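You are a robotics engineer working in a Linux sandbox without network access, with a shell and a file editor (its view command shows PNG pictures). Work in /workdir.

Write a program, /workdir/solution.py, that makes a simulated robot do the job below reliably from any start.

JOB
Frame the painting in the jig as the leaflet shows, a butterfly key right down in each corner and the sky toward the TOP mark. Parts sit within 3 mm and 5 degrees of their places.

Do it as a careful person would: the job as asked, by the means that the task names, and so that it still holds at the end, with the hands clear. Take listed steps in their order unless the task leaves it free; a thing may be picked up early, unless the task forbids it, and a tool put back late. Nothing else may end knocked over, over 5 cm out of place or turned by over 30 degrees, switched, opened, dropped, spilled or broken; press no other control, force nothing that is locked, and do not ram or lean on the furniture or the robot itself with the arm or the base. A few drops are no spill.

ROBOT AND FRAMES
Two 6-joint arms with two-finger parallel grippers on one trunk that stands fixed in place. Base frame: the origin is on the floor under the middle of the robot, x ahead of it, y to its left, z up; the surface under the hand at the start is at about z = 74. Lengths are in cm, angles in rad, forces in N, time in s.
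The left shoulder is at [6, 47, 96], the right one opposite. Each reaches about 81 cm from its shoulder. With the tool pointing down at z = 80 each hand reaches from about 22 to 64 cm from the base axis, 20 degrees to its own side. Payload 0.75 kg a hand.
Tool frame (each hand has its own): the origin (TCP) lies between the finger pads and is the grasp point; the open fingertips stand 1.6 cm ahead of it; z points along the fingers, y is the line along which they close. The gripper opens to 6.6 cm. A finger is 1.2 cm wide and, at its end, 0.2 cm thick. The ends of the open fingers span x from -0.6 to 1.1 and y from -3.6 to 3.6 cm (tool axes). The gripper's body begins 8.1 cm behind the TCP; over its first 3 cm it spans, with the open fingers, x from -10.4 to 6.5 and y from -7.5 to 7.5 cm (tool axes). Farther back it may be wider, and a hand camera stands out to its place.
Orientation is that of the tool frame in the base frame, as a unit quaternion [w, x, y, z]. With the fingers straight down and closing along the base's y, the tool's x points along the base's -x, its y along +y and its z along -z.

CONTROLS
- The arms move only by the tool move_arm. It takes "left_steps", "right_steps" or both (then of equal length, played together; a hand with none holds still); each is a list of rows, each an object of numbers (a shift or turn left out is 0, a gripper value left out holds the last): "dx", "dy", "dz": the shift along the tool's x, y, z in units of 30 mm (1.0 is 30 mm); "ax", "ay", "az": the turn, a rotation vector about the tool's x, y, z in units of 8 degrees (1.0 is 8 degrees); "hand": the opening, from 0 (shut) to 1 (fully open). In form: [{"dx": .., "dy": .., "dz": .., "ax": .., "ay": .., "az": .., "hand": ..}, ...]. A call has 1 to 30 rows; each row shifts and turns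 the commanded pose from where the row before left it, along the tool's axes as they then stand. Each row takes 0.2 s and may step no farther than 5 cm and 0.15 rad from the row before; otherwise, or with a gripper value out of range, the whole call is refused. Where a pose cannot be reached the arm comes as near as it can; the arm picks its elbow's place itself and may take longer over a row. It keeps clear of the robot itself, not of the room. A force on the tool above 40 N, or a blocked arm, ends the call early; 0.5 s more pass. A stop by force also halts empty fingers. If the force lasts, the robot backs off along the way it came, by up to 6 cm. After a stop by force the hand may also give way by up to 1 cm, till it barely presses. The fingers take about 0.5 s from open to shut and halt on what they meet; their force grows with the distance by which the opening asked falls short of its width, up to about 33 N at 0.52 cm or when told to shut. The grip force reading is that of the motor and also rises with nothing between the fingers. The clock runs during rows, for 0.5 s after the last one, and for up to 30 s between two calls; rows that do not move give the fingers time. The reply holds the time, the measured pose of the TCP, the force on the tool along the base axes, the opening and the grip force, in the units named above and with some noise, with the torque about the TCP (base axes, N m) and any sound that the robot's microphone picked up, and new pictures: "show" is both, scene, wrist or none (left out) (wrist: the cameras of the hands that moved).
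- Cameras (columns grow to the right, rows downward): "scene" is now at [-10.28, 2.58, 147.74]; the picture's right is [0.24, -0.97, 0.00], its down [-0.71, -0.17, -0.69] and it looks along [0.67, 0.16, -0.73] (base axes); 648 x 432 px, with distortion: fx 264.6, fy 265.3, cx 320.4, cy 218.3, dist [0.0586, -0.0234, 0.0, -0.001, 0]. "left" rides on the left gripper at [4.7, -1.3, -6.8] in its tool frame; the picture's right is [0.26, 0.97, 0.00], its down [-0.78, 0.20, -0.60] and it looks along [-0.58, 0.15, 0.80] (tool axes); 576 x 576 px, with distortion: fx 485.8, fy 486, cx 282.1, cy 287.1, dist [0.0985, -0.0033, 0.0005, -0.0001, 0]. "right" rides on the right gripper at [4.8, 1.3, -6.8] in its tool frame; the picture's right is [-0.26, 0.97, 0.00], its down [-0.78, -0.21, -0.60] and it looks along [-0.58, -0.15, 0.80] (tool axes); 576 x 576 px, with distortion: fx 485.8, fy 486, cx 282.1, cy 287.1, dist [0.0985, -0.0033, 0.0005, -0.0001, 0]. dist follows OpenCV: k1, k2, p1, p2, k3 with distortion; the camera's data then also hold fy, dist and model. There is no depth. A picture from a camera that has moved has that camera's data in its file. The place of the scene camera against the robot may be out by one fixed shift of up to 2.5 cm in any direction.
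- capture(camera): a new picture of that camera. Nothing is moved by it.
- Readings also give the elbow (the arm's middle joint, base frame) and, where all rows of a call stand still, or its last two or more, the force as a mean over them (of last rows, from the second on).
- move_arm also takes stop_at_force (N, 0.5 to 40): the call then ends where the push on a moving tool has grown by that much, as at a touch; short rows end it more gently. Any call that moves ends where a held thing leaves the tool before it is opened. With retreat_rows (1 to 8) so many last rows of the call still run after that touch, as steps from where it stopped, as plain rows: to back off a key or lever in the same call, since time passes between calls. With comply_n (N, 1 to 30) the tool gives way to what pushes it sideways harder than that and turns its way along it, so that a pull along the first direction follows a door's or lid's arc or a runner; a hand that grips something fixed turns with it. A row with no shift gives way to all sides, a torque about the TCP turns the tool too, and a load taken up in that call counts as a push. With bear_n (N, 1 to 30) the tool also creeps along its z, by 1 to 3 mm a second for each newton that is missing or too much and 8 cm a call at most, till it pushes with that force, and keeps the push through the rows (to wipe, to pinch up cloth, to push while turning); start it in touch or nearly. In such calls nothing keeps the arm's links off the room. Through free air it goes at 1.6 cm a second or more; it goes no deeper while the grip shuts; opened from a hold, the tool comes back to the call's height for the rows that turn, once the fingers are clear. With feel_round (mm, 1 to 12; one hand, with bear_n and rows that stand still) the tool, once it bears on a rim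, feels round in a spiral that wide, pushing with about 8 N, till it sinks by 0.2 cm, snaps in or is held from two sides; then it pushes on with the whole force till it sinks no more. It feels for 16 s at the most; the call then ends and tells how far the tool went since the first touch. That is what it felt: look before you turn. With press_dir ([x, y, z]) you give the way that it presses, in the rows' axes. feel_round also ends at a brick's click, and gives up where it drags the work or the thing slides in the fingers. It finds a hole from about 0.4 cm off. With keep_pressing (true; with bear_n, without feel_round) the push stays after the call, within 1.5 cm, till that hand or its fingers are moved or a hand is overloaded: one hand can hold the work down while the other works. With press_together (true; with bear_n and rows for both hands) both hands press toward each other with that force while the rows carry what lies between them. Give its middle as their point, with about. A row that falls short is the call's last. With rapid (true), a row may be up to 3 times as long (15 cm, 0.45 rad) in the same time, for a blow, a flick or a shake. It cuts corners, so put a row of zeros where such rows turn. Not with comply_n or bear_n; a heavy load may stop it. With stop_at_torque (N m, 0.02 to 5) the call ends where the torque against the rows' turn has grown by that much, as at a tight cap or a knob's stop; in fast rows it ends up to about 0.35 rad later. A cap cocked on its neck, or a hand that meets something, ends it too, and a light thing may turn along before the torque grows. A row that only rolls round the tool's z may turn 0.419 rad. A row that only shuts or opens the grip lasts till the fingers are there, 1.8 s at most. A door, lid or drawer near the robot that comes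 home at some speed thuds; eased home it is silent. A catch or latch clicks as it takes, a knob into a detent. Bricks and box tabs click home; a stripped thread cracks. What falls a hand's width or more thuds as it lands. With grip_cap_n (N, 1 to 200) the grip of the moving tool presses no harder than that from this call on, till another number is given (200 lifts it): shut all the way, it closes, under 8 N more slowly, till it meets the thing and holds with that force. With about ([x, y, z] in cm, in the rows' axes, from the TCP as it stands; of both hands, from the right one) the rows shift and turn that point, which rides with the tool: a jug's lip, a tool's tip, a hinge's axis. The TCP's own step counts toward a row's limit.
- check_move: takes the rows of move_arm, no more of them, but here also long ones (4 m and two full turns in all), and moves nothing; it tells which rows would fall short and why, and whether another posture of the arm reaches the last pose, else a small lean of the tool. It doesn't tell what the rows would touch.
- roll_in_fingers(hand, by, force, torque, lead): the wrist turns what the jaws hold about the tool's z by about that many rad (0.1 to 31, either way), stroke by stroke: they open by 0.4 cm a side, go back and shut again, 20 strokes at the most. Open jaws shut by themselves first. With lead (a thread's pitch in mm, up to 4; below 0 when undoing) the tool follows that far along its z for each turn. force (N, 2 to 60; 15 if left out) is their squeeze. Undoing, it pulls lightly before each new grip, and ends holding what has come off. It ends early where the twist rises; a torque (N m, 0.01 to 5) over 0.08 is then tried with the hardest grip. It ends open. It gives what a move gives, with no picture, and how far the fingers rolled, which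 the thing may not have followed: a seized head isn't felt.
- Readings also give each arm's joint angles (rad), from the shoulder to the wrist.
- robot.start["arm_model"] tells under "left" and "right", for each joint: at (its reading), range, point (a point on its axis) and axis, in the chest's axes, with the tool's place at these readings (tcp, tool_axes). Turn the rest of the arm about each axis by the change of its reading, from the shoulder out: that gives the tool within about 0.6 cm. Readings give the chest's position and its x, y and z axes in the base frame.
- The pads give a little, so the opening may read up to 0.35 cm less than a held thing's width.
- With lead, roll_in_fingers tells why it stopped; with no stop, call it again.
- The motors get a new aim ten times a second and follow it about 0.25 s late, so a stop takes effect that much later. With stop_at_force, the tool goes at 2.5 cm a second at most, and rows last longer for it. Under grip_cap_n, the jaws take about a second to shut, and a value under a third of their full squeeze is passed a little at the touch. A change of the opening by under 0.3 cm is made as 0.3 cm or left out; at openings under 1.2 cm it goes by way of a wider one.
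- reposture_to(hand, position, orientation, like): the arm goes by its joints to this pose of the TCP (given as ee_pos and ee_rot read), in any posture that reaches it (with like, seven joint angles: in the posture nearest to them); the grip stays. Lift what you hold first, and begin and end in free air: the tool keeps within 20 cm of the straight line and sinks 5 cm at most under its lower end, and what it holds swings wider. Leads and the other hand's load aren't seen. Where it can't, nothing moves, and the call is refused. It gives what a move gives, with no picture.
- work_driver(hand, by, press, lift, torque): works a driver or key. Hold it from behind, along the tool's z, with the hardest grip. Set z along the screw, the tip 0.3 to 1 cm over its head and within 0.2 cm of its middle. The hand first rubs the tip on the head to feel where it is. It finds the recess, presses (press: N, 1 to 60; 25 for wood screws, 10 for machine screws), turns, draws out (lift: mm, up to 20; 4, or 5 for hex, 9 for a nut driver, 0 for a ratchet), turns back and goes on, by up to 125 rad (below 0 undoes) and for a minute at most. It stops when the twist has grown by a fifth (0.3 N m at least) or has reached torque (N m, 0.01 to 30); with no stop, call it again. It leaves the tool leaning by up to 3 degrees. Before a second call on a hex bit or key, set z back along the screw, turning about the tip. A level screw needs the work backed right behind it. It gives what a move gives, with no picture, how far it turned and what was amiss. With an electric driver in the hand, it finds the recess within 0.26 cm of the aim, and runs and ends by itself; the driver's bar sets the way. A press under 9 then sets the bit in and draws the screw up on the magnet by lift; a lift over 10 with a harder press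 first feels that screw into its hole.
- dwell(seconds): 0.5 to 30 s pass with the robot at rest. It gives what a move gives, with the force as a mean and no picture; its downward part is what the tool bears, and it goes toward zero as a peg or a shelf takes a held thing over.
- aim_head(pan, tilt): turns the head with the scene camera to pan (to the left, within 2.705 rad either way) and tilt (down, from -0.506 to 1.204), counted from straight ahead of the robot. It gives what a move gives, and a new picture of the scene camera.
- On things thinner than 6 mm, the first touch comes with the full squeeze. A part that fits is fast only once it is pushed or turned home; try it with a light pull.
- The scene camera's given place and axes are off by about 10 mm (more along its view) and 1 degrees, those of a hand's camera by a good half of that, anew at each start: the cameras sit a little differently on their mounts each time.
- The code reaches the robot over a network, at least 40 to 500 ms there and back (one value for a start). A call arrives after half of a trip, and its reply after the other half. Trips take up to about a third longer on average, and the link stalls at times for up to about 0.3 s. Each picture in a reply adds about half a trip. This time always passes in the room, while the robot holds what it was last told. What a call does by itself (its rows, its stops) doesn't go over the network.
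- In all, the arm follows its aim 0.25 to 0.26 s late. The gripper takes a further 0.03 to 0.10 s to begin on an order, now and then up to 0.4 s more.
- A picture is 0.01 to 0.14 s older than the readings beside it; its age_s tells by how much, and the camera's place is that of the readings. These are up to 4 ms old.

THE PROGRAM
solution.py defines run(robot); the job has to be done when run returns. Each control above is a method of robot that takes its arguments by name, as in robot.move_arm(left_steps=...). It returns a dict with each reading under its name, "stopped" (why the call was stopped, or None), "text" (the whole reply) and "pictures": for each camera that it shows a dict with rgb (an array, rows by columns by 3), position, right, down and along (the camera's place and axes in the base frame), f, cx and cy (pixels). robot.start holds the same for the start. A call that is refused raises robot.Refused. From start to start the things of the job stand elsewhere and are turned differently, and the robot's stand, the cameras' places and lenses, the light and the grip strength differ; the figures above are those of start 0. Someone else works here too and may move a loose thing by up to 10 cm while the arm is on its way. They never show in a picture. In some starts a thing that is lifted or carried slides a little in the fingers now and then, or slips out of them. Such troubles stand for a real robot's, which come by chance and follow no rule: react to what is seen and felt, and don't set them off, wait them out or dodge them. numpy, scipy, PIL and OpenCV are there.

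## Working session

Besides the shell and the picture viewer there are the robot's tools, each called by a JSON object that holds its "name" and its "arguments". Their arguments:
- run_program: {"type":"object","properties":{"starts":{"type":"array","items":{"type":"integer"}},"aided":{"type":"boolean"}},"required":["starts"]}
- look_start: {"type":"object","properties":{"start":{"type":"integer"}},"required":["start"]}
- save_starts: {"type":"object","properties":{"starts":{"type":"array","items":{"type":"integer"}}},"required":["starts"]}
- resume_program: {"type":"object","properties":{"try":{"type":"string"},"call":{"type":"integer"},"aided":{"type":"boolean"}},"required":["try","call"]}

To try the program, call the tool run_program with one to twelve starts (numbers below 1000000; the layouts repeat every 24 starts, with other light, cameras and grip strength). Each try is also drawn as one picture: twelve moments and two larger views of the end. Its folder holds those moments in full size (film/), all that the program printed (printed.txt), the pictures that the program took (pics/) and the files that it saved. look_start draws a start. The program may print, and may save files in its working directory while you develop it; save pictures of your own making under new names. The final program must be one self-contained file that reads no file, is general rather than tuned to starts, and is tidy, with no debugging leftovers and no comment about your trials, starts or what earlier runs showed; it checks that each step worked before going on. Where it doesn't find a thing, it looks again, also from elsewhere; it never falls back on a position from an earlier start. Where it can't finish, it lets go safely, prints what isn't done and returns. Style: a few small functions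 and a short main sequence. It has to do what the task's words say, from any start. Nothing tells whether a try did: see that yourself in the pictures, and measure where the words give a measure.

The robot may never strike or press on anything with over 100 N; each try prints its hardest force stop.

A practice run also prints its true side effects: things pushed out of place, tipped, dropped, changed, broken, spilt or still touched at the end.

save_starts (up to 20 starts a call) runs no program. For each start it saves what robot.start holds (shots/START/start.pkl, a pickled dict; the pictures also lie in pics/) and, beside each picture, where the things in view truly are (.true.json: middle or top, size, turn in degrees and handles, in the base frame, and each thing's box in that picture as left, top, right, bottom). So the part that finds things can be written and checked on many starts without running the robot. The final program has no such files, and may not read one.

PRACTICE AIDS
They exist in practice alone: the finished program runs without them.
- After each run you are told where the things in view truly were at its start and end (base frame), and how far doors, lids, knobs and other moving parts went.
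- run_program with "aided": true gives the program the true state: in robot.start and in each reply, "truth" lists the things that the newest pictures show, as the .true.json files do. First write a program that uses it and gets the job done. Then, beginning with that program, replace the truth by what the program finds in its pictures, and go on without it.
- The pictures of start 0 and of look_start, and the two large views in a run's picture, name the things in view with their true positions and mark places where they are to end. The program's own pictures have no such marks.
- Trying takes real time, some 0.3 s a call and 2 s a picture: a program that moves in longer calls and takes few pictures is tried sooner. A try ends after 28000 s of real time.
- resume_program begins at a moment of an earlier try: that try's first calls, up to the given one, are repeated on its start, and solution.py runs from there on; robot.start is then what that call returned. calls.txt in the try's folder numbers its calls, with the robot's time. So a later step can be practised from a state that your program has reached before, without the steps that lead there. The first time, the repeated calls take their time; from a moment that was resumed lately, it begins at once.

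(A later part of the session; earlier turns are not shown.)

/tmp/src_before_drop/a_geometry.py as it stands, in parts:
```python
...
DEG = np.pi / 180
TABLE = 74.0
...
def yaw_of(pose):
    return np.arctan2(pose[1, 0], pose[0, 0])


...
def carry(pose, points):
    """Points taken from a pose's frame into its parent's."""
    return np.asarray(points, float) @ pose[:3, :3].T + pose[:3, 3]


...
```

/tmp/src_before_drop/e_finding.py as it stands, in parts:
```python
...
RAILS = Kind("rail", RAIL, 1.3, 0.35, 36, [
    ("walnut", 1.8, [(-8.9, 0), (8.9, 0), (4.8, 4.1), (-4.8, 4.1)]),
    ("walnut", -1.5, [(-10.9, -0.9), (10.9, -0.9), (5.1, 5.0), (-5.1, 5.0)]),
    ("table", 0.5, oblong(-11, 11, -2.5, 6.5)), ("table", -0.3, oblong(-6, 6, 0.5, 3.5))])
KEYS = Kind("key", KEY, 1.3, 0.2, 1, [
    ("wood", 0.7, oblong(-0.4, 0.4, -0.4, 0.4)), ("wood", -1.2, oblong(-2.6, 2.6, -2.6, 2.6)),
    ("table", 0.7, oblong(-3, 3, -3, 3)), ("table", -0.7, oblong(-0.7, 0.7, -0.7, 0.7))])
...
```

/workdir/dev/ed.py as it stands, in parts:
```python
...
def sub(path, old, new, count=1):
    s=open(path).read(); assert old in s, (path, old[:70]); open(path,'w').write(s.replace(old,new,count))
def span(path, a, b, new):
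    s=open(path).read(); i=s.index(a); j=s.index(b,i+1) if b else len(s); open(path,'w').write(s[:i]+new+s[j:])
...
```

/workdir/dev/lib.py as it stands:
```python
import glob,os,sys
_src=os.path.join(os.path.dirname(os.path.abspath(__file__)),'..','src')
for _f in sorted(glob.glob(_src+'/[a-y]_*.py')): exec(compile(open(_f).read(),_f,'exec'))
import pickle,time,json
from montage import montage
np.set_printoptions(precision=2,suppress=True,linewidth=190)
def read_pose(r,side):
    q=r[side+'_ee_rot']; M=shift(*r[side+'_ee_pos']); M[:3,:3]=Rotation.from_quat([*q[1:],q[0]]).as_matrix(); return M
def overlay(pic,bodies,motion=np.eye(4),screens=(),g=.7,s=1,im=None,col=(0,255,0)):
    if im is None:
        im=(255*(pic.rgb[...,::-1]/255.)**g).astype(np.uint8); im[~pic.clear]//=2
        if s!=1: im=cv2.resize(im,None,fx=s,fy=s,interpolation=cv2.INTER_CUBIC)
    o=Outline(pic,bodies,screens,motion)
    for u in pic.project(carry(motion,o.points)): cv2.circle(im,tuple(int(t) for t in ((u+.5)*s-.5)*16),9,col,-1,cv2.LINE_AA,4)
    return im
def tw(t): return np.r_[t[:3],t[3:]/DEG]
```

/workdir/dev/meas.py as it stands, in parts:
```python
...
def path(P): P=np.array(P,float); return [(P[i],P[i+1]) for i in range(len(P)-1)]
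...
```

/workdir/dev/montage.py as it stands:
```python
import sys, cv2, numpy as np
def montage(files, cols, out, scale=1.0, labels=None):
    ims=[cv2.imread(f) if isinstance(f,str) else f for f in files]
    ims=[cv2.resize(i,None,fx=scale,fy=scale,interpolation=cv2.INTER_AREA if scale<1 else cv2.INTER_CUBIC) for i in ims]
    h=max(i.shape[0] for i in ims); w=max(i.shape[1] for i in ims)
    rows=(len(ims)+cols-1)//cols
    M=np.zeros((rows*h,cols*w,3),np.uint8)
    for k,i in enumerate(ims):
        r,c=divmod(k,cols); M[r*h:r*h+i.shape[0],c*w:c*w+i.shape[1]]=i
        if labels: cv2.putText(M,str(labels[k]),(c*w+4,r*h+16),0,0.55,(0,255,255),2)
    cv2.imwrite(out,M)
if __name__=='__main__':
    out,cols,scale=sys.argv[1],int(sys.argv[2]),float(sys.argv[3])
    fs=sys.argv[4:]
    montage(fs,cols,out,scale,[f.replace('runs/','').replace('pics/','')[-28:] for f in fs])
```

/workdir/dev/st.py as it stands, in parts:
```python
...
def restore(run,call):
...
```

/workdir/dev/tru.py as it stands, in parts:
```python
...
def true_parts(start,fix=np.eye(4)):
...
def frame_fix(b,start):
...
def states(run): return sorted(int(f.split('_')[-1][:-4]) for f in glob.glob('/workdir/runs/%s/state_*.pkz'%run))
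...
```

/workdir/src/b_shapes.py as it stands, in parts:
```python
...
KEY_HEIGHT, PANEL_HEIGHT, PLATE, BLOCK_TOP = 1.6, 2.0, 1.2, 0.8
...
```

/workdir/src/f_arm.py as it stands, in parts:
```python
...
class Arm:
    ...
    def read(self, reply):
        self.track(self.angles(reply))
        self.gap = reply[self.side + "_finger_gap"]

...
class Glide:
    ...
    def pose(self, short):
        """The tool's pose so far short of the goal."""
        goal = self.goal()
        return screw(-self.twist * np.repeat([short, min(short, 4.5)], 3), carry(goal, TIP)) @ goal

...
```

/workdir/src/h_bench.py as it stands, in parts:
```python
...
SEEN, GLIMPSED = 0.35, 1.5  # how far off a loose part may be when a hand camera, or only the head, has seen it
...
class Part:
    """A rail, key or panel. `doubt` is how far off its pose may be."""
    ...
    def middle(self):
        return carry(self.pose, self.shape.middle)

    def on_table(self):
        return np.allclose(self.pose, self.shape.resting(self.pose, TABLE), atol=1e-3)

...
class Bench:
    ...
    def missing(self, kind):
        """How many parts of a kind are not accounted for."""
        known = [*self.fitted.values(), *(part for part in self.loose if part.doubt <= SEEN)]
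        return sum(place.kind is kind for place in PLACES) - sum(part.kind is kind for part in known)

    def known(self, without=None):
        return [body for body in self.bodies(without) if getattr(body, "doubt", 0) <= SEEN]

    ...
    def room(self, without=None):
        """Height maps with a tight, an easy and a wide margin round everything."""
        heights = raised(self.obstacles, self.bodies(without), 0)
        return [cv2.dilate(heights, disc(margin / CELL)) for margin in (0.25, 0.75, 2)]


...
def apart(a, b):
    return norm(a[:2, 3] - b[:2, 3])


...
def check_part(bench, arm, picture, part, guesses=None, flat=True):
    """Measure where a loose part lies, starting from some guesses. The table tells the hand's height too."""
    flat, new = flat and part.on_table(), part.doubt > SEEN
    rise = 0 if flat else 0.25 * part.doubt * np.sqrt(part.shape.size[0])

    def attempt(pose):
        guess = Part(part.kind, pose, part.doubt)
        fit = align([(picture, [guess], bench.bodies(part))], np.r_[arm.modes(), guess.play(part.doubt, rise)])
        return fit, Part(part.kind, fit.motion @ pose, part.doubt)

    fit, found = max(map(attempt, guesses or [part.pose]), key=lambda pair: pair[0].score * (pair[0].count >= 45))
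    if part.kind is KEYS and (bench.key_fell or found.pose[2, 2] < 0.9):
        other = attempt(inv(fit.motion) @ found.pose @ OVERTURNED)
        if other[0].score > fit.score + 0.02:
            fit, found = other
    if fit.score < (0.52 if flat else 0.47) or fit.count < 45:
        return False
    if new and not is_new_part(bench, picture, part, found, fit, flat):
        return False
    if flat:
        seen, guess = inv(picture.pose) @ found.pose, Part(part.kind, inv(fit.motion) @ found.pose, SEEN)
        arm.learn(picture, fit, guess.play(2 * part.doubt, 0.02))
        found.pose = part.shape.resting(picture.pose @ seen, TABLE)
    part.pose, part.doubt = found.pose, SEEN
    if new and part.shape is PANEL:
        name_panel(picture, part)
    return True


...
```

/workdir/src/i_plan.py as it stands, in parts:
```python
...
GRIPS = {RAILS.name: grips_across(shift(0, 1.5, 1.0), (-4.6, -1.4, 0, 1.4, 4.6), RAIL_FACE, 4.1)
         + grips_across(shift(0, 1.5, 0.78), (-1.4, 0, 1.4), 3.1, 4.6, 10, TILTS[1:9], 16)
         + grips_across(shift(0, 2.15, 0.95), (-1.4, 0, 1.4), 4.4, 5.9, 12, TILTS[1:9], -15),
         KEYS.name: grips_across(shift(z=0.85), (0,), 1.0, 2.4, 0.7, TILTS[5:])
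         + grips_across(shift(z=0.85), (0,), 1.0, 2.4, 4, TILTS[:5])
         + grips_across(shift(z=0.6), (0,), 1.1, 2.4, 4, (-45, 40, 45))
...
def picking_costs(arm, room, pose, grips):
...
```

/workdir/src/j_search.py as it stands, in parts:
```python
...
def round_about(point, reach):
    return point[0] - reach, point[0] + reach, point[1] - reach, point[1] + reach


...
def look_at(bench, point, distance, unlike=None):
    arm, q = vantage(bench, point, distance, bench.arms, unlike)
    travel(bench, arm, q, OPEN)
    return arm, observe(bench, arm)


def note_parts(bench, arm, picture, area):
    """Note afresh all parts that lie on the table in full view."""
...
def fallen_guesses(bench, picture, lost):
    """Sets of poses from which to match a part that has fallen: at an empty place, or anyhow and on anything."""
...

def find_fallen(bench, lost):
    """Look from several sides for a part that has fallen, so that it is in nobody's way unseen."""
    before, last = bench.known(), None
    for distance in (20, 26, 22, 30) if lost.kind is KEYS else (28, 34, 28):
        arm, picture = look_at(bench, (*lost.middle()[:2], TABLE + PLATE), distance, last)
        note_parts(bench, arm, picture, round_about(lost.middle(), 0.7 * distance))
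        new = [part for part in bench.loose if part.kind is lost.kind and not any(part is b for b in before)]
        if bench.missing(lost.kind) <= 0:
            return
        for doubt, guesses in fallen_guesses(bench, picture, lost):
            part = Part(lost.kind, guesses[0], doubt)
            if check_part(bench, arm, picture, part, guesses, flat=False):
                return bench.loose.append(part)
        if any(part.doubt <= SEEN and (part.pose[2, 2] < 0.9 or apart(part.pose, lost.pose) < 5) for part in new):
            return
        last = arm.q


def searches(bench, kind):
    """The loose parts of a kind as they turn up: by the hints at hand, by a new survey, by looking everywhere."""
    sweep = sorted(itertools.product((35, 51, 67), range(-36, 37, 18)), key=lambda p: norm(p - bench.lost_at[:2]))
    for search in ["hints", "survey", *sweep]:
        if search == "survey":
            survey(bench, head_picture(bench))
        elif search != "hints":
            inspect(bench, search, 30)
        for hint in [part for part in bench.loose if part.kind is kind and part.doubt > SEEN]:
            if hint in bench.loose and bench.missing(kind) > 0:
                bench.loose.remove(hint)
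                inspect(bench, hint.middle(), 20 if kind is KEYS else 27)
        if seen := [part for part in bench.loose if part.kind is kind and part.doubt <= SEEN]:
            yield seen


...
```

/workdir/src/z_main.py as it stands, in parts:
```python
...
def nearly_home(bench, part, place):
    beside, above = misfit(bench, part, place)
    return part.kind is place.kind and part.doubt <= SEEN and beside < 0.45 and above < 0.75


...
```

```bash
cd /workdir; cat src/k_skills.py; cat dev/x_debug.py; cat dev/t_fall.py
```

```text
# ---------------------------------------------------------------- picking and putting

def rise(arm, height=3.0):
    """Lift the tool straight up, or as nearly so as the arm can."""
    try:
        stops = [arm.joints(shift(z=share * height) @ arm.tool()) for share in (0.5, 1)]
    except Trouble:
        stops = [np.clip(arm.q + height * LIFT, LOWEST + 0.03, HIGHEST - 0.03)]
    arm.follow(stops, 1.0)


def feel_table(arm):
    """Lower the open fingertips lightly onto the table, which tells how high the hand is."""
    tips, start = finger_points(arm.gap), arm.tool()
    heights = carry(start, tips)[:, 2]
    lowest = tips[heights < heights.min() + 0.1].mean(0)
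    arm.slide(shift(z=TABLE - 0.9 - heights.min()) @ start, 0.4)
    arm.learn_height(lowest, TABLE - 0.04)
    arm.slide(start)


def loosen(arm):
    """Ease the grip for a moment, so that a key can settle: upright on its floor, or into the socket below it."""
    arm.fingers_to(arm.gap + 0.6)
    arm.fingers_to(0)


def pick(bench, arm, part, grip):
    """Take a part, looking twice on the way down, and lift it."""
    way = (part.pose @ grip.tool)[:3, :3] @ SIGHT
    glide = Glide(arm, lambda: part.pose @ grip.tool, way)
    depth = carry(part.pose, part.shape.corners)[:, 2].max() - carry(glide.pose(0), finger_points(0))[:, 2].min()
    far, near, hover = np.array([6.5, 3.2, min(depth + 0.4, 2.2)]) / -way[2]
    travel(bench, arm, arm.joints(glide.pose(far)), OPEN)
    for stop, gap in ((near, OPEN), (hover, grip.opening)):
        picture, before = observe(bench, arm), part.pose
        if not check_part(bench, arm, picture, part):
            bench.lose(part)
            raise Trouble(f"the {part.kind.name} is not where it was")
        if apart(before, part.pose) > 2 or norm(between(before, part.pose)[3:]) > 15 * DEG:
            raise Trouble(f"the {part.kind.name} has moved")
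        glide.to(stop, gap)
    if part.on_table() and (part.kind is KEYS or abs(grip.tool[2, 1]) > 0.1):
        feel_table(arm)
        glide.to(hover)
        check_part(bench, arm, observe(bench, arm), part)
    for attempt in range(5):
        if glide.miss(hover)[0] < 0.12 + 0.02 * attempt:
            break
        glide.to(hover)
    glide.on(hover)
    arm.fingers_to(0)
    if part.kind is KEYS:
        loosen(arm)
    if not -0.45 < arm.gap - grip.width < 0.35:
        arm.fingers_to(grip.opening)
        rise(arm)
        raise Trouble(f"the grip on the {part.kind.name} failed")
    bench.loose.remove(part)
    arm.held = part
    arm.grip = arm.taken = inv(arm.tool()) @ part.pose
    rise(arm)


def line_up(bench, arm, glide, hover, slack):
    """Bring the held part to the start of its last stretch, until a picture shows it right there."""
    corners = arm.held.shape.corners
    for attempt in range(12):
        glide.to(hover)
        if glide.miss(hover, carry(arm.grip, corners))[0] < 1.5 * slack + 0.01 * attempt:
            observe(bench, arm)
        beside, above = glide.miss(hover, carry(arm.grip, corners))
        if beside < slack + 0.01 * attempt and -0.15 < above < 0.3:
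            return
    raise Trouble(f"the {arm.held.kind.name} cannot be lined up")


def put(bench, arm, place):
    """Bring the held part in along its way, watching both it and its place, and let go once it is down."""
    first, last = np.array(place.way)
    observe(bench, arm)
    glide = Glide(arm, lambda: bench.goal(place) @ shift(*last) @ inv(arm.grip),
                  bench.goal(place)[:3, :3] @ (last - first))
    hover, tight = norm(last - first), place.kind is KEYS and bool(place.rails)
    travel(bench, arm, arm.joints(glide.pose(hover + 3.3)))
    observe(bench, arm)
    glide.to(hover + 1.2)
    observe(bench, arm)
    for attempt in range(6):
        line_up(bench, arm, glide, hover, place.slack)
        if tight and attempt % 2:
            loosen(arm)
            observe(bench, arm)
        else:
            glide.on(hover, (0.1 + place.slack / 2) * (last[2] == 0), 15 * tight)
        if glide.miss(0)[1] < max(0.33 if tight else 0.25, 1.5 * place.slack):
            part = let_go(bench, arm)
            if place.name == "table":
                part.pose = part.shape.resting(part.pose, TABLE)
            return
    raise Trouble(f"the {place.kind.name} does not go in")


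def let_go(bench, arm):
    """Open the fingers a little and draw them up. Tells the part that they held."""
    part, = in_hand(arm)
    arm.held = None
    bench.loose.append(part)
    arm.fingers_to(min(arm.gap + 1.1, OPEN))
    rise(arm)
    return part


# ---------------------------------------------------------------- pushing and pressing

def prods(steepness):
    """Orientations of the shut fingers, with the tip at the origin, and what speaks against each."""
    heading, lean, roll = (v.ravel() * DEG for v in np.meshgrid(
        np.arange(0, 360, 15), (0, 8, 16, 24, 30, 36, 42), np.arange(0, 360, 90)))
    tools = pointing(heading, lean) @ turn(2, roll)
    view = np.arccos(-(tools[:, :3, :3] @ [-0.6, 0, 0.8])[:, 2])
    tools = tools @ shift(*-TIP)
    tools[:, 2, 3] -= over(np.zeros((1, 1)), tools, finger_points(0))
    return tools, steepness * (lean / (30 * DEG)) ** 2 + view / (40 * DEG)


def best_prod(bench, part, spots, tools, costs):
    """The arm and orientation that suit best to bring the fingertips to all of some spots."""
    room, choices = bench.room(without=part), []
    poses = np.array([shift(*point) @ tools for point in spots])
    for arm in bench.arms:
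        total = costs + awkwardness(arm, room, poses, 0).max(0)
        total += 0.15 * np.nan_to_num(np.abs(arm.rough_joints(poses[0]) - arm.q).sum(1))
        choices.append((total.min(), arm, tools[total.argmin()]))
    cost, arm, tool = min(choices, key=lambda choice: choice[0])
    if not np.isfinite(cost):
        raise Trouble(f"no hand can get at the {part.kind.name} to push it")
    return arm, tool


def press(bench, part, top, force):
    """Press a point of a part straight down with the shut fingertips. Tells the arm and how low they got."""
    arm, tool = best_prod(bench, part, [top + (0, 0, 4), top + (0, 0, 0.1)], *prods(2))
    corners = carry(tool, finger_points(0))
    lowest = corners[corners[:, 2] < 0.08].mean(0)
    glide = Glide(arm, lambda: shift(*top - lowest) @ tool, np.array([0, 0, -1.0]))
    travel(bench, arm, arm.joints(glide.pose(4)), 0)
    observe(bench, arm)
    glide.to(1.8)
    for attempt in range(5):
        glide.to(0.5)
        if glide.miss(0.5)[0] < 0.15 + 0.02 * attempt:
            break
    glide.on(0.5, 0.2)
    height = arm.bear(carry(inv(tool), lowest), force)
    rise(arm)
    return arm, height


def tips_of(bench, rail, place):
    """The two tips of a rail, in the frame of its place."""
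    return carry(inv(bench.goal(place)) @ rail.pose, [(-HALF, 0, 0), (HALF, 0, 0)])


def can_be_pushed(bench, part, place):
    """Whether a part is a rail that lies too far in, or has its mitres free."""
    mitres_free = place.name in (TOP.name, BOTTOM.name) and not {LEFT.name, RIGHT.name} & set(bench.fitted)
    return part.kind is RAILS and (tips_of(bench, part, place)[:, 1].max() > 0.15 or mitres_free)


def push_rail(bench, rail, place):
    """Slide a rail toward its place with the shut fingertips: on its inner face, or endwise on a mitre."""
    goal, tips = bench.goal(place), tips_of(bench, rail, place)
    if tips[:, 1].max() > 0.15:
        end = 1 if tips[1, 1] > tips[0, 1] else -1
        face, normal = np.array([1.3 * end, RAIL_FACE, 1.0]), np.array([0, 1, 0])
    else:
        end = np.sign(tips[:, 0].sum())
        face, normal = np.array([6.65 * end, 2.4, 1.0]), np.array([end, 1, 0]) / np.sqrt(2)
    pivot = np.array([-end * HALF, 0, 0])

    def stages():
        """The rail's poses as it swings home about the tip that is nearer to its place."""
        swing = np.r_[carry(goal, pivot) - carry(rail.pose, pivot), 0, 0, wrap(yaw_of(goal) - yaw_of(rail.pose))]
        return [screw(swing * share, carry(rail.pose, pivot)) @ rail.pose for share in np.linspace(0, 1, 5)]

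    def touching(pose, tool, clear=0.0):
        blade, outward = carry(tool, finger_points(0)), pose[:3, :3] @ normal
        low = blade[blade[:, 2] < 0.7]
        contact = low[(low @ outward).argmin()] * [1, 1, 0]
        return shift(*carry(pose, face) - contact + clear * outward) @ tool

    tools, costs = prods(0.5)
    spots = [carry(stages()[0], face + normal) + (0, 0, 3), *(carry(pose, face + 0.3 * normal) for pose in stages()[::2])]
    arm, tool = best_prod(bench, rail, spots, tools, costs + 3 * np.abs(tools[:, 2, 0]))
    travel(bench, arm, arm.joints(shift(z=3) @ touching(rail.pose, tool, 0.5)), 0)
    expect(bench, arm, observe(bench, arm), rail)
    arm.slide(touching(rail.pose, tool, 0.5))
    for pose in stages()[1:]:
        arm.slide(touching(pose, tool), 0.4)
    if normal[0] == 0:
        arm.slide(touching(goal, tool, -0.2), 0.4)
    arm.slide(touching(goal, tool, 0.3))
    rise(arm)
    return arm


def locate(bench, arm, part, place, doubt):
    """Measure how a part lies at its place: from where the hand is, else from farther off."""
    if arm.gap < OPEN - 0.3:
        arm.fingers_to(OPEN)
    picture = observe(bench, arm)
    for distance in (16, 24, None):
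        if check_in_jig(bench, picture, part, bench.goal(place)[2, 3], doubt):
            return
        if distance:
            arm, picture = look_at(bench, part.middle(), distance, arm.q)
    bench.lose(part)
    raise Trouble(f"the {part.kind.name} is not where it was put")


def misfit(bench, part, place):
    """How far a part's worst corner is beside its place, and how far above it."""
    goals = [bench.goal(place) @ turn(2, half) for half in (0, np.pi * (part.kind is KEYS))]
    offs = [carry(part.pose, part.shape.corners) - carry(goal, part.shape.corners) for goal in goals]
    return min((norm(off[:, :2], axis=1).max(), off[:, 2].max()) for off in offs)


def seat_key(bench, arm, key, place):
    """Press a key until the fingertips feel its top as low as it can be, and see that it is there."""
    for force in (18, 26, 33):
        top = carry(bench.goal(place), (0, 0, KEY_HEIGHT))
        arm, height = press(bench, key, top + (0, 0, 0.2), force)
        key.pose = shift(z=max(height - top[2], 0)) @ bench.goal(place)
        if height - top[2] < 0.17:
            break
    locate(bench, arm, key, place, 0.08)
    return -0.35 < height - top[2] < 0.2 and misfit(bench, key, place)[0] < 0.3


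def seat_flat(bench, arm, part, place):
    """Push or press a rail or a panel until it is seen to lie flat in its place."""
    pressed, doubt = 0, 0.25
    for _ in range(6):
        locate(bench, arm, part, place, doubt)
        beside, above = misfit(bench, part, place)
        if above < (0.3 if part.kind is RAILS else 0.17):
            part.pose = flattened(part.pose, bench.goal(place)[2, 3])
            if beside < 0.24 or not can_be_pushed(bench, part, place):
                return beside < 0.36
            arm, doubt = push_rail(bench, part, place), 0.5
            part.pose = bench.goal(place)
        elif beside < 0.45 and pressed < 2:
            pressed += 1
            top = np.array([0, 1.5 * (part.kind is RAILS), part.shape.size[2]])
            arm, _ = press(bench, part, carry(part.pose, top), 8 + 6 * pressed)
        else:
            break
    return False


# ---- debugging hooks (never part of the final program)
import pickle, time, traceback, sys, os
np.set_printoptions(precision=2, suppress=True, linewidth=200)
_LOG = open('log.txt', 'w'); _N = {'call': 0, 'pic': 0, 'depth': 0}; _ST = {}; _FITS = []; _PICS = []
def dbg(*a):
    print('  ' * _N['depth'] + '[%d]' % _N['call'], *a, file=_LOG, flush=True)
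def _pl(P): return '(%.2f %.2f %.2f y%.1f t%.1f)' % (*P[:3, 3], yaw_of(P) / DEG, np.arccos(np.clip(P[2, 2], -1, 1)) / DEG)
class _Robot:
    def __init__(s, r): s._r = r; s.start = r.start; s.Refused = r.Refused
    def __getattr__(s, n):
        f = getattr(s._r, n)
        def g(**k):
            _N['call'] += 1; r = f(**k); _ST['reply'] = r if 'clock' in r else _ST.get('reply', {})
            if r.get('stopped') or 'short by' in r['text']: dbg('STOP', r.get('stopped'), [l for l in r['text'].split('\n') if 'stops so' in l or 'short by' in l or 'sound' in l], r.get('left_finger_gap'), r.get('right_finger_gap'))
            elif 'sound' in r['text'] or 'heard' in r['text']: dbg('SOUND', [l for l in r['text'].split('\n') if 'sound' in l or 'heard' in l])
            if r.get('pictures'): _N['pic'] = _N['call']; _PICS.append(_N['call']); _ST['truth'] = r.get('truth')
            return r
        return g
_QUIET = []
def _wrap(name, before=None, after=None, owner=None):
    f = getattr(owner, name) if owner else globals()[name]
    def g(*a, **k):
        if before: dbg(name, before(*a, **k))
        _N['depth'] += 1
        try: r = f(*a, **k)
        except Trouble as e:
            if e is not _ST.get('e'): _ST['e'] = e; dbg('TROUBLE', e)
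            raise
        finally: _N['depth'] -= 1
        if after:
            t = after(r, *a, **k)
            if t is not None: dbg('=' + name, t)
        return r
    setattr(owner, name, g) if owner else globals().__setitem__(name, g)
def _shape_name(s): return {id(RAIL): 'R', id(KEY): 'K', id(PANEL): 'P', id(JIG): 'J', id(FINGER): 'F'}[id(s)]
def _after_align(fit, jobs, modes):
    pic, bodies, screens = jobs[0]; c = bodies[0].pose
    d = between(c, fit.motion @ c)
    _FITS.append((_N['pic'], pic.pose.copy(), _ST.get('gap'), [(_shape_name(b.shape), b.pose.copy()) for b in bodies],
                  [(_shape_name(b.shape), b.pose.copy()) for b in screens], modes, tuple(fit), np.packbits(pic.clear)))
    return '%s pic%d s%.2f n%d d%s r%s' % (''.join(_shape_name(b.shape) for b in bodies), _N['pic'], fit.score, fit.count, d[:3], (d[3:] / DEG).round(1))
_wrap('align', None, _after_align)
_wrap('spot', None, lambda r, pic, kind, *a, **k: kind.name + ' ' + ' '.join('%.2f@%.0f,%.0f,%.0f' % (s, *P[:2, 3], yaw_of(P) / DEG) for s, P in r))
_wrap('bear', lambda arm, p, f: '%s %s' % (f, carry(arm.tool(), p)), lambda r, arm, p, f: '%.2f %s' % (r, carry(arm.tool(), p)), Arm); _wrap('learn_height', lambda arm, p, h: '%.2f' % (carry(arm.tool(), p)[2] - h), lambda r, arm, p, h: '%.2f F%s' % (carry(arm.tool(), p)[2] - h, _ST['reply'].get(arm.side + '_contact_force')), Arm)
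def _gl(g, short):
    t, P = g.arm.tool(), g.pose(short)
    return '%s %.1f off %s %s F%s' % (g.arm.side[0], short, carry(t, TIP) - carry(P, TIP), (between(P, t)[3:] / DEG).round(1), np.round(_ST['reply'].get(g.arm.side + '_contact_force', 0)))
_wrap('to', None, lambda r, g, short, *a: _gl(g, short), Glide); _wrap('on', lambda g, short, *a: _gl(g, short), lambda r, g, short, *a: _gl(g, 0), Glide)
_wrap('fingers_to', None, lambda r, arm, g: '%.2f -> %.2f' % (g, arm.gap), Arm)
_wrap('route', None, lambda r, b, arm, q, *a: '%s q%s miss %s' % (arm.side[0], q, (1000 * (q - arm.q)).round()))
_wrap('inspect', lambda b, p, *a: np.array(p), lambda r, b, *a: ' '.join('%s%s%s' % (p.kind.name[0], '?' * (p.doubt > SEEN), p.pose[:2, 3].round(1)) for p in b.loose))
_wrap('survey', None, lambda r, b, *a: _pl(b.jig.pose) + ' '.join('%s%s%s' % (p.kind.name[0], '?' * (p.doubt > SEEN), p.pose[:2, 3].round(1)) for p in b.loose))
_wrap('meet_jig', lambda b, arm: arm.side, lambda r, b, arm: '%s %s' % (arm.error[ZERO] / DEG, arm.error[SHOULDER]))
_wrap('pick', lambda b, arm, part, g: '%s %s %s tilt %.0f x %.1f w %.1f' % (arm.side, part.kind.name, _pl(part.pose), -np.arcsin(g.tool[2, 0]) / DEG, carry(g.tool, TIP)[0], g.width))
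_wrap('put', lambda b, arm, pl: '%s %s' % (pl.name, _pl(b.goal(pl))))
_wrap('let_go', lambda b, arm: _pl(in_hand(arm)[0].pose))
_wrap('press', lambda b, p, s, f: '%s %s' % (f, s)); _wrap('push_rail', lambda b, p, pl: _pl(p.pose))
def _tr(p): return [(t['centre'], t['yaw'], t['tilt']) for t in (_ST.get('truth') or []) if norm(np.array(t['centre']) - carry(p.pose, p.shape.points.mean(0))) < 5 and t['name'][-3:] == p.kind.name[-3:]]
_wrap('misfit', None, lambda r, b, p, pl: '%s off %s %s' % (np.array(r), _pl(inv(b.goal(pl)) @ p.pose), _tr(p)) if r[0] < 6 else None)
def _so(r, picture, body, others):
    colours = against_table(picture); w = colours[..., 0] - colours[..., 2]
    inside = picture.silhouette([body]) & picture.clear; around = picture.silhouette([body], 12) & ~picture.silhouette([body], 5) & picture.clear & ~picture.silhouette(others, 3)
    return '%s in %.2f (%.2f) out %.2f' % (r, (w[inside] > .14).mean(), np.median(w[inside]), (w[around] > .14).mean())
_wrap('stands_out', None, _so)
def _lu(r, bench, arm, *a):
    tr = [(t['centre'], t['yaw'], t['tilt']) for t in (_ST.get('truth') or []) if norm(np.array(t['centre']) - carry(arm.tool(), TIP)) < 6 and t['name'][-3:] == arm.held.kind.name[-3:]]
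    return '%s truth %s' % (_pl(in_hand(arm)[0].pose), tr)
_wrap('line_up', None, _lu)
_wrap('check_part', None, lambda r, b, arm, pic, p, *a, **k: '%s %s%s' % (r, _pl(p.pose), ' mid %s %s' % (p.middle(), _tr(p)) if not p.on_table() or p.pose[2, 2] < .9 else ''))
_wrap('is_new_part', None, lambda r, b, pic, p, found, fit, flat: '%s s%.2f n%d clear %.2f' % (r, fit.score, fit.count, clearance(found, b.known(p))))
def _ff(r, b, l): return '%s | truth %s' % (['%s mid %s' % (_pl(p.pose), p.middle()) for p in b.loose if p.doubt <= SEEN and norm(p.middle() - l.middle()) < 12 and p.kind is l.kind and (not p.on_table() or norm(p.middle() - l.middle()) < 9)], [(t['centre'], t['yaw'], t['tilt']) for t in (_ST.get('truth') or []) if norm(np.array(t['centre']) - l.middle()) < 9 and t['name'][-3:] == l.kind.name[-3:]])
_wrap('find_fallen', lambda b, l: (b.fallen.append(l), _dump(b, 'fallen'), b.fallen.pop(), '%s %s' % (l.kind.name, l.middle()))[3], _ff)
_wrap('review_rails', lambda b: '')
def _dump(bench, tag):
    arms = [{k: v for k, v in vars(a).items() if k not in ('robot', 'held')} for a in bench.arms]
    part = lambda p: (p.kind.name, {k: v for k, v in vars(p).items() if k not in ('kind', 'shape')})
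    st = dict(arms=arms, jig=bench.jig.pose, extent=np.packbits(bench.extent), obstacles=np.round((bench.obstacles - TABLE) * 5).astype(np.uint8),
              head_fix=bench.head_fix, loose=[part(p) for p in bench.loose], fitted={k: part(p) for k, p in bench.fitted.items()}, call=_N['call'], tag=tag,
              more=(bench.lost_at, [part(p) for p in bench.fallen], bench.key_fell))
    import zlib; open('state_%d.pkz' % _N['call'], 'wb').write(zlib.compress(pickle.dumps(st)))
def _restore(bench, st):
    def part(name, d):
        p = Part({k.name: k for k in KINDS}[name], d['pose'], d['doubt']); vars(p).update(d); return p
    for a, d in zip(bench.arms, st['arms']): vars(a).update(d)
    bench.jig = Body(JIG, st['jig']); bench.extent = np.unpackbits(st['extent']).reshape(GRID.shape[:2]) > 0
    bench.obstacles = (st['obstacles'] / 5 + TABLE).astype(np.float32); bench.head_fix = st['head_fix']
    bench.loose = [part(*p) for p in st['loose']]; bench.fitted = {k: part(*p) for k, p in st['fitted'].items()}
    _N['call'] += st['call']
    if 'more' in st: bench.lost_at, f, bench.key_fell = st['more']; bench.fallen = [part(*p) for p in ([f] if isinstance(f, tuple) else f or [])]
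_fill = fill_next
def fill_next(bench):
    name = bench.unfilled()[0].name
    if STOP_BEFORE and name.startswith(STOP_BEFORE): _dump(bench, name); dbg('#### STOP before', name); raise SystemError('debug stop')
    if not any(a.held for a in bench.arms): _dump(bench, name)
    dbg('#### fill', name, 't=%.0f real=%.0f' % (_ST.get('reply', {}).get('clock', 0), time.time() - _ST['t0']))
    if time.time() - _ST['t0'] > 4000: raise SystemError('debug time-out')
    try: _fill(bench)
    except ValueError: traceback.print_exc(file=_LOG); raise
_Bench, _bearings, _run = Bench, get_bearings, run
def get_bearings(bench):
    if RESUME is None: return _bearings(bench)
    import base64, zlib; _restore(bench, pickle.loads(zlib.decompress(base64.b64decode(RESUME))))
def run(robot):
    _ST['t0'] = time.time(); r = _Robot(robot)
    try: _run(r)
    except Exception: traceback.print_exc(file=sys.stdout); traceback.print_exc(file=_LOG)
    dbg('#### end t=%.0f real=%.0f' % (_ST.get('reply', {}).get('clock', 0), time.time() - _ST['t0']))
    import zlib; open('fits.pkz', 'wb').write(zlib.compress(pickle.dumps((_FITS, _PICS))))
"""t_fall.py RUN...: replay the fallen-part search on the saved pictures"""
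from st import *
from show import load, picture
import re
for run in sys.argv[1:]:
    F,files=load(run); log=open('/workdir/runs/%s/log.txt'%run).read()
    for c0,c1,res in re.findall(r'\[(\d+)\] find_fallen .*?\[(\d+)\] =find_fallen ([^\n]*)',log,re.S):
        print(run,c0,res.split('|')[1][:110])
        for c in [c for c in sorted(files) if int(c0)<c<=int(c1)]:
            b=restore(run,int(c0)); lost=b.fallen[-1]; pic=picture(files[c]); arm=b.arms['right' in files[c]]
            arm.track(inverse(arm.sign,pic.pose@inv(arm.given_mount))); pic.pose=arm.camera(); pic.blank(fingers(arm.tool(),OPEN)); t=time.time()
            check_hand(b,arm,pic); before=list(b.loose); note_parts(b,arm,pic,round_about(lost.middle(),14))
            out=['table %s'%p.middle().round(1) for p in b.loose if p.kind is lost.kind and p not in before and p.doubt<=SEEN]
            if b.missing(lost.kind)>0:
              for n,(doubt,guesses) in enumerate(fallen_guesses(b,pic,lost)):
                p=Part(lost.kind,guesses[0],doubt)
                if check_part(b,arm,pic,p,guesses,flat=False): out.append('#%d %s y%.0f t%.0f'%(n,(p.middle()-b.jig.pose[:3,3]*[1,1,0]).round(1),yaw_of(p.pose)/DEG,np.arccos(p.pose[2,2].clip(-1,1))/DEG)); b.loose.append(p)
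            print('   ',c,'%.0fs'%(time.time()-t),out)
```

```bash
cd /workdir; cat dev/ed.py; cat dev/st.py; cat dev/v.sh; cat dev/build.py; cat dev/t_keys.py
```

```text
import os; os.chdir('/workdir')
def sub(path, old, new, count=1):
    s=open(path).read(); assert old in s, (path, old[:70]); open(path,'w').write(s.replace(old,new,count))
def span(path, a, b, new):
    s=open(path).read(); i=s.index(a); j=s.index(b,i+1) if b else len(s); open(path,'w').write(s[:i]+new+s[j:])
A,B,C,D,E_,F,G,H,I,J,K,Z=['src/'+f for f in sorted(os.listdir('src')) if f.endswith('.py')][:12]
X='dev/x_debug.py'
import sys; sys.path.insert(0,'/workdir/dev')
from lib import *
import zlib
def restore(run,call):
    st=pickle.loads(zlib.decompress(open(glob.glob('/workdir/runs/%s/state_%d.pkz'%(run,call))[0],'rb').read()))
    b=Bench.__new__(Bench); b.arms=[]
    def part(name,d):
        p=Part({k.name:k for k in KINDS}[name],d['pose'],d['doubt']); vars(p).update(d); return p
    for d in st['arms']:
        a=Arm.__new__(Arm); vars(a).update(d); a.held=None; b.arms.append(a)
    b.jig=Body(JIG,st['jig']); b.extent=np.unpackbits(st['extent']).reshape(GRID.shape[:2])>0
    b.obstacles=(st['obstacles']/5+TABLE).astype(np.float32); b.head_fix=st['head_fix']; b.lost_at,f,b.key_fell=st.get('more',(np.zeros(3),None,False)); b.fallen=[part(*p) for p in ([f] if isinstance(f,tuple) else f or [])]; b.setbacks=0
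    b.loose=[part(*p) for p in st['loose']]; b.fitted={k:part(*p) for k,p in st['fitted'].items()}
    return b
def drawmap(b,without=None):
    h=b.room(without)[0]; im=cv2.applyColorMap(np.clip((h-TABLE)*12+40*(h>TABLE+.01),0,255).astype(np.uint8),cv2.COLORMAP_TURBO); im[~b.extent]//=2
    return cv2.resize(im[40:520,60:360].transpose(1,0,2)[::-1,::-1],None,fx=1.7,fy=1.7,interpolation=cv2.INTER_NEAREST)
#!/bin/bash
# v.sh RUN from to [extra grep]: brief log
W=${W:-165}; /workdir/dev/lg.sh $1 $2 $3 | grep "####\|pick \|put \|STOP\|TROUBLE\|misfit\|push_rail\|SOUND\|INJECT\|find_fallen\|review\|press \|Error${4:+\|$4}" | sed 's/^ *//; s/  */ /g' | cut -c1-$W
"""build.py [final] [stop=NAME] [resume=STATEFILE] [extra.py]: concatenates src modules (and the debug hooks) into solution.py"""
import glob,sys,os,base64
os.chdir('/workdir')
opt=dict((a.split('=',1)+[1])[:2] for a in sys.argv[1:])
s=''.join(open(f).read() for f in sorted(glob.glob('src/[a-z]_*.py'))).rstrip()+'\n'
if 'final' not in opt:
    blob=base64.b64encode(open(opt['resume'],'rb').read()) if 'resume' in opt else None
    s+='\n\nSTOP_BEFORE = %r\nRESUME = %r\n'%(opt.get('stop'),blob)+open('dev/x_debug.py').read()
    s+=''.join(open(f).read() for f in opt if f.endswith('.py'))
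open('solution.py','w').write(s); compile(s,'solution.py','exec')
import re,sys,glob
for f in sorted(sum((glob.glob('/workdir/runs/%s*/log.txt'%p) for p in sys.argv[1:]),[])):
    pick=None; cur=None; out=[]
    for l in open(f):
        m=re.search(r'pick (\w)\w+ key .* tilt (-?\d+) x .* w (\S+)',l)
        if m: pick='%s%s%s'%(m[1],'E' if float(m[3])>2 else 'W',m[2])
        if '] put ' in l:
            m=re.search(r'\[(\d+)\] put (\w)\w+ (\w)\w+ key',l); cur=m and ['%s%s@%s %s:'%(m[2],m[3],m[1],pick)]
            if cur: out.append(cur)
        if '] press' in l or '] pick' in l: cur=None
        m=re.search(r'=on \w 0.0 off \[ *(\S+) +(\S+) +(\S+) *\]',l)
        if m and cur: cur.append('%.2f'%float(m[3]))
    if out: print(f.split('/')[-2],' | '.join(' '.join(c) for c in out))
```

```bash
cd /workdir/dev; cat lib.py | head -30; python3 - <<'E'
s=open('t_fall.py').read()
s=s.replace("from st import *","from st import *\nimport lib\n_S=[]\n_n=is_new_part\ndef _w(b,pic,p,found,fit,flat):\n    r=_n(b,pic,p,found,fit,flat); _S.append((fit.score,fit.count)); return r\ncheck_part.__globals__['is_new_part']=_w")
s=s.replace("out.append('#%d %s y%.0f t%.0f'%(n,","out.append('#%d s%.2f n%d %s y%.0f t%.0f'%(n,*_S[-1],")
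open('t_fall.py','w').write(s)
E
(python3 t_fall.py 031_start68 031_start48 > /tmp/f1.txt 2>&1 &  python3 t_fall.py 031_start62 031_start61 031_start71 > /tmp/f2.txt 2>&1 & sleep 560; cat /tmp/f1.txt /tmp/f2.txt | cut -c1-230)
```

```text
import glob,os,sys
_src=os.path.join(os.path.dirname(os.path.abspath(__file__)),'..','src')
for _f in sorted(glob.glob(_src+'/[a-y]_*.py')): exec(compile(open(_f).read(),_f,'exec'))
import pickle,time,json
from montage import montage
np.set_printoptions(precision=2,suppress=True,linewidth=190)
def read_pose(r,side):
    q=r[side+'_ee_rot']; M=shift(*r[side+'_ee_pos']); M[:3,:3]=Rotation.from_quat([*q[1:],q[0]]).as_matrix(); return M
def overlay(pic,bodies,motion=np.eye(4),screens=(),g=.7,s=1,im=None,col=(0,255,0)):
    if im is None:
        im=(255*(pic.rgb[...,::-1]/255.)**g).astype(np.uint8); im[~pic.clear]//=2
        if s!=1: im=cv2.resize(im,None,fx=s,fy=s,interpolation=cv2.INTER_CUBIC)
    o=Outline(pic,bodies,screens,motion)
    for u in pic.project(carry(motion,o.points)): cv2.circle(im,tuple(int(t) for t in ((u+.5)*s-.5)*16),9,col,-1,cv2.LINE_AA,4)
    return im
def tw(t): return np.r_[t[:3],t[3:]/DEG]
031_start68 57  truth [([53.5, -3.3, 76.1], 110.0, 0)]
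    60 8s ['#1 s0.86 n280 [ 3.3 -1.2 76. ] y110 t2', '#2 s0.91 n134 [ 3.3 -1.2 76.1] y110 t1']
031_start68 119  truth [([43.4, -1.8, 76.1], -91.0, 0), ([57.2, -2.1, 76.1], 90.0, 0)]
    121 10s ['#0 s0.73 n333 [-6.8  0.1 76. ] y-90 t2', '#2 s0.72 n336 [-6.8  0.1 76. ] y-90 t2']
031_start68 247  truth [([57.9, -9.6, 76.6], 45.0, 0), ([68.5, -15.7, 74.8], -135.0, 0)]
    249 24s ['#0 s0.69 n124 [ 7.7 -7.6 77.5] y45 t5']
    251 21s ['#0 s0.63 n63 [ 7.4 -7.9 77. ] y45 t1']
    253 19s ['#0 s0.72 n111 [ 7.6 -7.6 77.5] y44 t5']
    255 18s ['#0 s0.73 n67 [ 7.5 -7.7 77.1] y45 t0', '#9 s0.67 n56 [ 18.4 -18.7  74.7] y164 t2']
031_start48 71  truth [([38.4, 6.7, 74.9], 91.0, 0)]
    73 12s ['table [40.2  7.7 74.9]']
031_start48 121  truth [([45.8, 22.3, 74.9], 8.0, 0), ([48.2, 17.6, 74.9], -175.0, 0)]
    123 9s ['table [49.9 18.6 74.9]']
031_start62 213  truth [([66.0, -14.8, 74.8], 116.0, 0), ([64.1, -20.9, 74.8], 80.0, 0), ([57.8, -9.4, 77.6], -135.0, 28)]
    215 27s ['#0 s0.66 n150 [ 7.6 -7.4 77.8] y45 t27']
    217 28s ['table [ 64.8 -15.6  74.8]', '#1 s0.66 n108 [ 7.6 -7.4 77.8] y-135 t29', '#7 s0.67 n82 [ 13.8 -18.8  74.8] y81 t2']
031_start62 676  truth [([57.6, 5.4, 77.5], -51.0, 45)]
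    678 25s ['#1 s0.54 n134 [ 7.4  7.4 77.8] y129 t124']
    681 22s []
    684 22s ['#1 s0.55 n124 [ 7.4  7.4 77.7] y129 t59', '#4 s0.69 n102 [14.8 -3.4 74.7] y-122 t90', '#6 s0.70 n48 [20.3 -1.  74.7] y-94 t64']
031_start61 107  truth [([57.2, -1.9, 76.1], 90.0, 0), ([50.4, 3.5, 77.9], 178.0, 0), ([43.3, -2.0, 76.1], -90.0, 0)]
    109 5s ['#0 s0.61 n386 [ 0.2  5.3 77.7] y178 t2']
031_start61 114  truth [([57.2, -1.9, 76.1], 90.0, 0), ([50.4, 3.5, 77.9], 178.0, 0), ([43.3, -2.0, 76.1], -90.0, 0)]
    116 7s ['#1 s0.77 n174 [-6.8  0.1 75.8] y-91 t1']
031_start61 228  truth [([54.5, -17.6, 74.8], -126.0, 0), ([57.9, -9.5, 77.7], 43.0, 7)]
    230 14s ['#0 s0.52 n132 [ 7.6 -7.6 77.7] y44 t2']
    232 13s ['#0 s0.58 n94 [ 7.6 -7.6 77.7] y43 t3']
    234 13s ['#0 s0.55 n115 [ 7.6 -7.7 77.6] y44 t1']
031_start61 510  truth [([56.9, -2.0, 76.1], 91.0, 0), ([50.0, 5.0, 76.1], -180.0, 0), ([50.1, -9.0, 76.1], 0.0, 0)]
    512 5s ['#0 s0.83 n245 [ 6.7 -0.1 76. ] y90 t0', '#1 s0.95 n89 [ 6.7 -0.1 76.1] y91 t3']
031_start61 738  truth [([57.2, -1.8, 76.1], 90.0, 0), ([50.0, 5.0, 76.1], -180.0, 0), ([50.3, -8.9, 76.1], 1.0, 0), ([43.2, -
    740 5s ['#0 s0.82 n258 [ 6.9  0.  76. ] y89 t1']
031_start61 825  truth [([56.9, -2.1, 76.1], 91.0, 0), ([50.0, 5.0, 76.1], -180.0, 0), ([50.0, -9.0, 76.1], 0.0, 0)]
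    827 5s ['#0 s0.83 n244 [ 6.8 -0.1 75.9] y90 t0', '#1 s0.92 n90 [ 6.7 -0.2 76.1] y91 t3']
031_start61 858  truth [([56.9, -2.0, 76.1], 90.0, 0), ([50.0, 5.0, 76.1], -180.0, 0), ([50.1, -9.0, 76.1], 0.0, 0)]
    860 5s ['#0 s0.86 n203 [ 6.8 -0.1 75.9] y89 t0']
```

```bash
cd /workdir; python3 - <<'E'
import sys; sys.path.insert(0,'dev')
from ed import *
sub(Z,"beside < 0.45 and above < 0.75","beside < 0.45 and above < (1.25 if part.kind is KEYS else 0.75)")
sub(H,"""        found.pose = part.shape.resting(picture.pose @ seen, TABLE)
    part.pose, part.doubt = found.pose, SEEN
""","""        found.pose = picture.pose @ seen
    resting = part.shape.resting(found.pose, TABLE)
    lift = np.abs(carry(found.pose - resting, part.shape.corners)[:, 2]).max()
    part.pose, part.doubt = resting if flat or lift < 0.5 else found.pose, SEEN
""")
span(J,"def find_fallen","def searches",'''def find_fallen(bench, lost):
    """Look from several sides for a part that has fallen, so that it is in nobody's way unseen."""
    before, last = bench.known(), None
    for distance in (20, 26, 22, 30) if lost.kind is KEYS else (28, 34, 28):
        arm, picture = look_at(bench, (*lost.middle()[:2], TABLE + PLATE), distance, last)
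        note_parts(bench, arm, picture, round_about(lost.middle(), 0.7 * distance))
        for doubt, guesses in fallen_guesses(bench, picture, lost):
            part = Part(lost.kind, guesses[0], doubt)
            if bench.missing(lost.kind) > 0 and check_part(bench, arm, picture, part, guesses, flat=False):
                bench.loose.append(part)
                if not part.on_table():
                    return
        new = [part for part in bench.known() if part.shape is lost.shape and not any(part is b for b in before)]
        if bench.missing(lost.kind) <= 0 or any(p.pose[2, 2] < 0.9 or apart(p.pose, lost.pose) < 5 for p in new):
            return
        last = arm.q


''')
E
cat dev/t_feas.py; ls runs | grep 027
```

```text
from tru import *
def f(c,grips):
    own=np.array([g.cost for g in grips]); i=(c+own).argmin(); return '  - ' if not np.isfinite(c[i]) else '%4.1f'%(c+own)[i]
for run in sorted(sum((glob.glob('/workdir/runs/%s_*'%a) for a in sys.argv[1:]),[])):
    run=os.path.basename(run); start=int(run.split('start')[1]); b=restore(run,states(run)[-1]); b.loose=true_parts(start,frame_fix(b,start)); out=[]; b.obstacles[raised(np.zeros_like(b.obstacles),b.loose,2.5)>0]=np.where(start in (28,33),TABLE,b.obstacles[raised(np.zeros_like(b.obstacles),b.loose,2.5)>0])
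    for p in sorted(b.loose,key=lambda p:p.kind.name):
        g=GRIPS[p.kind.name]; room=b.room(p); out.append(p.kind.name[0]+f(np.min([picking_costs(a,room,p.pose,g) for a in b.arms],0),g))
    b.loose=[]; out.append('|')
    for pl in PLACES:
        g=GRIPS[pl.kind.name]; room=b.room()
        out.append(f(np.min([e+putting_costs(a,room,b.goal(w),w.way,g) for a in b.arms for e,w in variants(pl)],0),g)); b.fitted[pl.name]=Part(pl.kind,b.goal(pl),SEEN)
    print(start,' '.join(out))
027_start24
027_start25
027_start26
027_start27
027_start28
027_start29
027_start30
027_start31
027_start32
027_start33
027_start34
027_start35
```

```bash
cd /workdir/dev; cat > t_feas2.py <<'E'
from tru import *
for run in sorted(sum((glob.glob('/workdir/runs/%s_*'%a) for a in sys.argv[1:]),[])):
    run=os.path.basename(run); start=int(run.split('start')[1]); b=restore(run,states(run)[0]); b.fitted={}
    try: b.loose=true_parts(start,frame_fix(b,start))
    except Exception as e: print(start,e); continue
    out=[]
    for p in [p for p in b.loose if p.kind is RAILS]:
        g=GRIPS['rail']; room=b.room(p); c=np.min([picking_costs(a,room,p.pose,g) for a in b.arms],0)+[x.cost for x in g]; w=np.array([x.width for x in g])
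        out.append('(%3.0f,%3.0f y%4.0f) '%(*p.middle()[:2],yaw_of(p.pose)/DEG)+'/'.join('%4.1f'%c[w==k].min() for k in (3.0,3.1,4.4)))
    print(start,' '.join(out))
E
python3 t_feas2.py 027 028 031 2>&1 | sed 's/ inf/  - /g'; cat tru.py
```

```text
/workdir/dev/tru.py:27: RuntimeWarning: Mean of empty slice.
  a,c=A[w]-A[w].mean(0),B_[w]-B_[w].mean(0); ang=np.arctan2((a[:,0]*c[:,1]-a[:,1]*c[:,0]).sum(),(a*c).sum())
numpy/_core/_methods.py:144: RuntimeWarning: invalid value encountered in scalar divide
  ret = ret.dtype.type(ret / rcount)
24 too many indices for array: array is 1-dimensional, but 2 were indexed
25 too many indices for array: array is 1-dimensional, but 2 were indexed
26 too many indices for array: array is 1-dimensional, but 2 were indexed
27 too many indices for array: array is 1-dimensional, but 2 were indexed
28 too many indices for array: array is 1-dimensional, but 2 were indexed
29 too many indices for array: array is 1-dimensional, but 2 were indexed
30 too many indices for array: array is 1-dimensional, but 2 were indexed
31 too many indices for array: array is 1-dimensional, but 2 were indexed
32 too many indices for array: array is 1-dimensional, but 2 were indexed
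33 too many indices for array: array is 1-dimensional, but 2 were indexed
34 too many indices for array: array is 1-dimensional, but 2 were indexed
35 too many indices for array: array is 1-dimensional, but 2 were indexed
37 too many indices for array: array is 1-dimensional, but 2 were indexed
38 too many indices for array: array is 1-dimensional, but 2 were indexed
41 too many indices for array: array is 1-dimensional, but 2 were indexed
44 too many indices for array: array is 1-dimensional, but 2 were indexed
47 too many indices for array: array is 1-dimensional, but 2 were indexed
48 too many indices for array: array is 1-dimensional, but 2 were indexed
61 too many indices for array: array is 1-dimensional, but 2 were indexed
62 too many indices for array: array is 1-dimensional, but 2 were indexed
68 too many indices for array: array is 1-dimensional, but 2 were indexed
71 too many indices for array: array is 1-dimensional, but 2 were indexed
from st import *
from show import picture
KN={'walnut rail':RAILS,'butterfly key':KEYS,'barn panel':BARNS,'spruce panel':SPRUCES}
def things(start):
    T={}
    for cam in ('scene','left','right'):
        for t in json.load(open('/workdir/shots/%d/pics/000_%s.true.json'%(start%24,cam)))['things']: T[tuple(t['centre'])]=t
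    return list(T.values())
def true_parts(start,fix=np.eye(4)):
    out=[]
    for t in things(start):
        if t['name'] in KN:
            k=KN[t['name']]; P=planar(*t['centre'][:2],TABLE,t['yaw']*DEG)
            if k is RAILS: P=P@shift(y=-2.15)
            if k in (BARNS,SPRUCES): P=P@turn(2,np.pi/2)
            out.append(Part(k,fix@P,SEEN))
    return out
def mid(p): return carry(p.pose,[0,2.15*(p.kind is RAILS),0])[:2]
def frame_fix(b,start):
    T=true_parts(start); A=[];B_=[]
    for p in b.loose:
        if p.doubt<=SEEN:
            c=[t for t in T if t.shape is p.shape and norm(mid(t)-mid(p))<4.5]
            if c: A.append(mid(min(c,key=lambda t:norm(mid(t)-mid(p))))); B_.append(mid(p))
    A,B_=np.array(A),np.array(B_); w=np.ones(len(A),bool)
    for it in range(4):
        a,c=A[w]-A[w].mean(0),B_[w]-B_[w].mean(0); ang=np.arctan2((a[:,0]*c[:,1]-a[:,1]*c[:,0]).sum(),(a*c).sum())
        fix=shift(*B_[w].mean(0))@turn(2,ang)@shift(*-A[w].mean(0)); r=norm(carry(fix,np.c_[A,0*A[:,0]])[:,:2]-B_,axis=1); w=r<max(0.7,1.5*np.median(r))
    return fix
def states(run): return sorted(int(f.split('_')[-1][:-4]) for f in glob.glob('/workdir/runs/%s/state_*.pkz'%run))
if __name__=='__main__':
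  for run in sorted(glob.glob('/workdir/runs/%s_*'%sys.argv[1])):
    run=os.path.basename(run); start=int(run.split('start')[1]); b=restore(run,states(run)[-1]); fix=frame_fix(b,start); T=true_parts(start,fix); s=[]; used=[]
    for p in b.loose:
        c=[t for t in T if t.shape is p.shape and norm(mid(t)-mid(p))<2.5]
        if p.doubt>SEEN: continue
        if not c or c[0] in used: s.append('FALSE %s%s'%(p.kind.name[0],mid(p).round())); continue
        t=c[0]; used.append(t); dy=wrap(yaw_of(p.pose)-yaw_of(t.pose),np.pi if p.kind is KEYS else 2*np.pi)/DEG; d=norm(mid(t)-mid(p))
        if t.kind is not p.kind or d>.6 or abs(dy)>4: s.append('%s>%s %.1f %.0f'%(t.kind.name[0],p.kind.name[0],d,dy))
    print(start,'fix %s %.1f'%(carry(fix,[50,0,0])[:2]-[50,0],yaw_of(fix)/DEG),' | '.join(s+['MISS %s%s'%(t.kind.name[0],mid(t).round()) for t in T if t not in used]))
```

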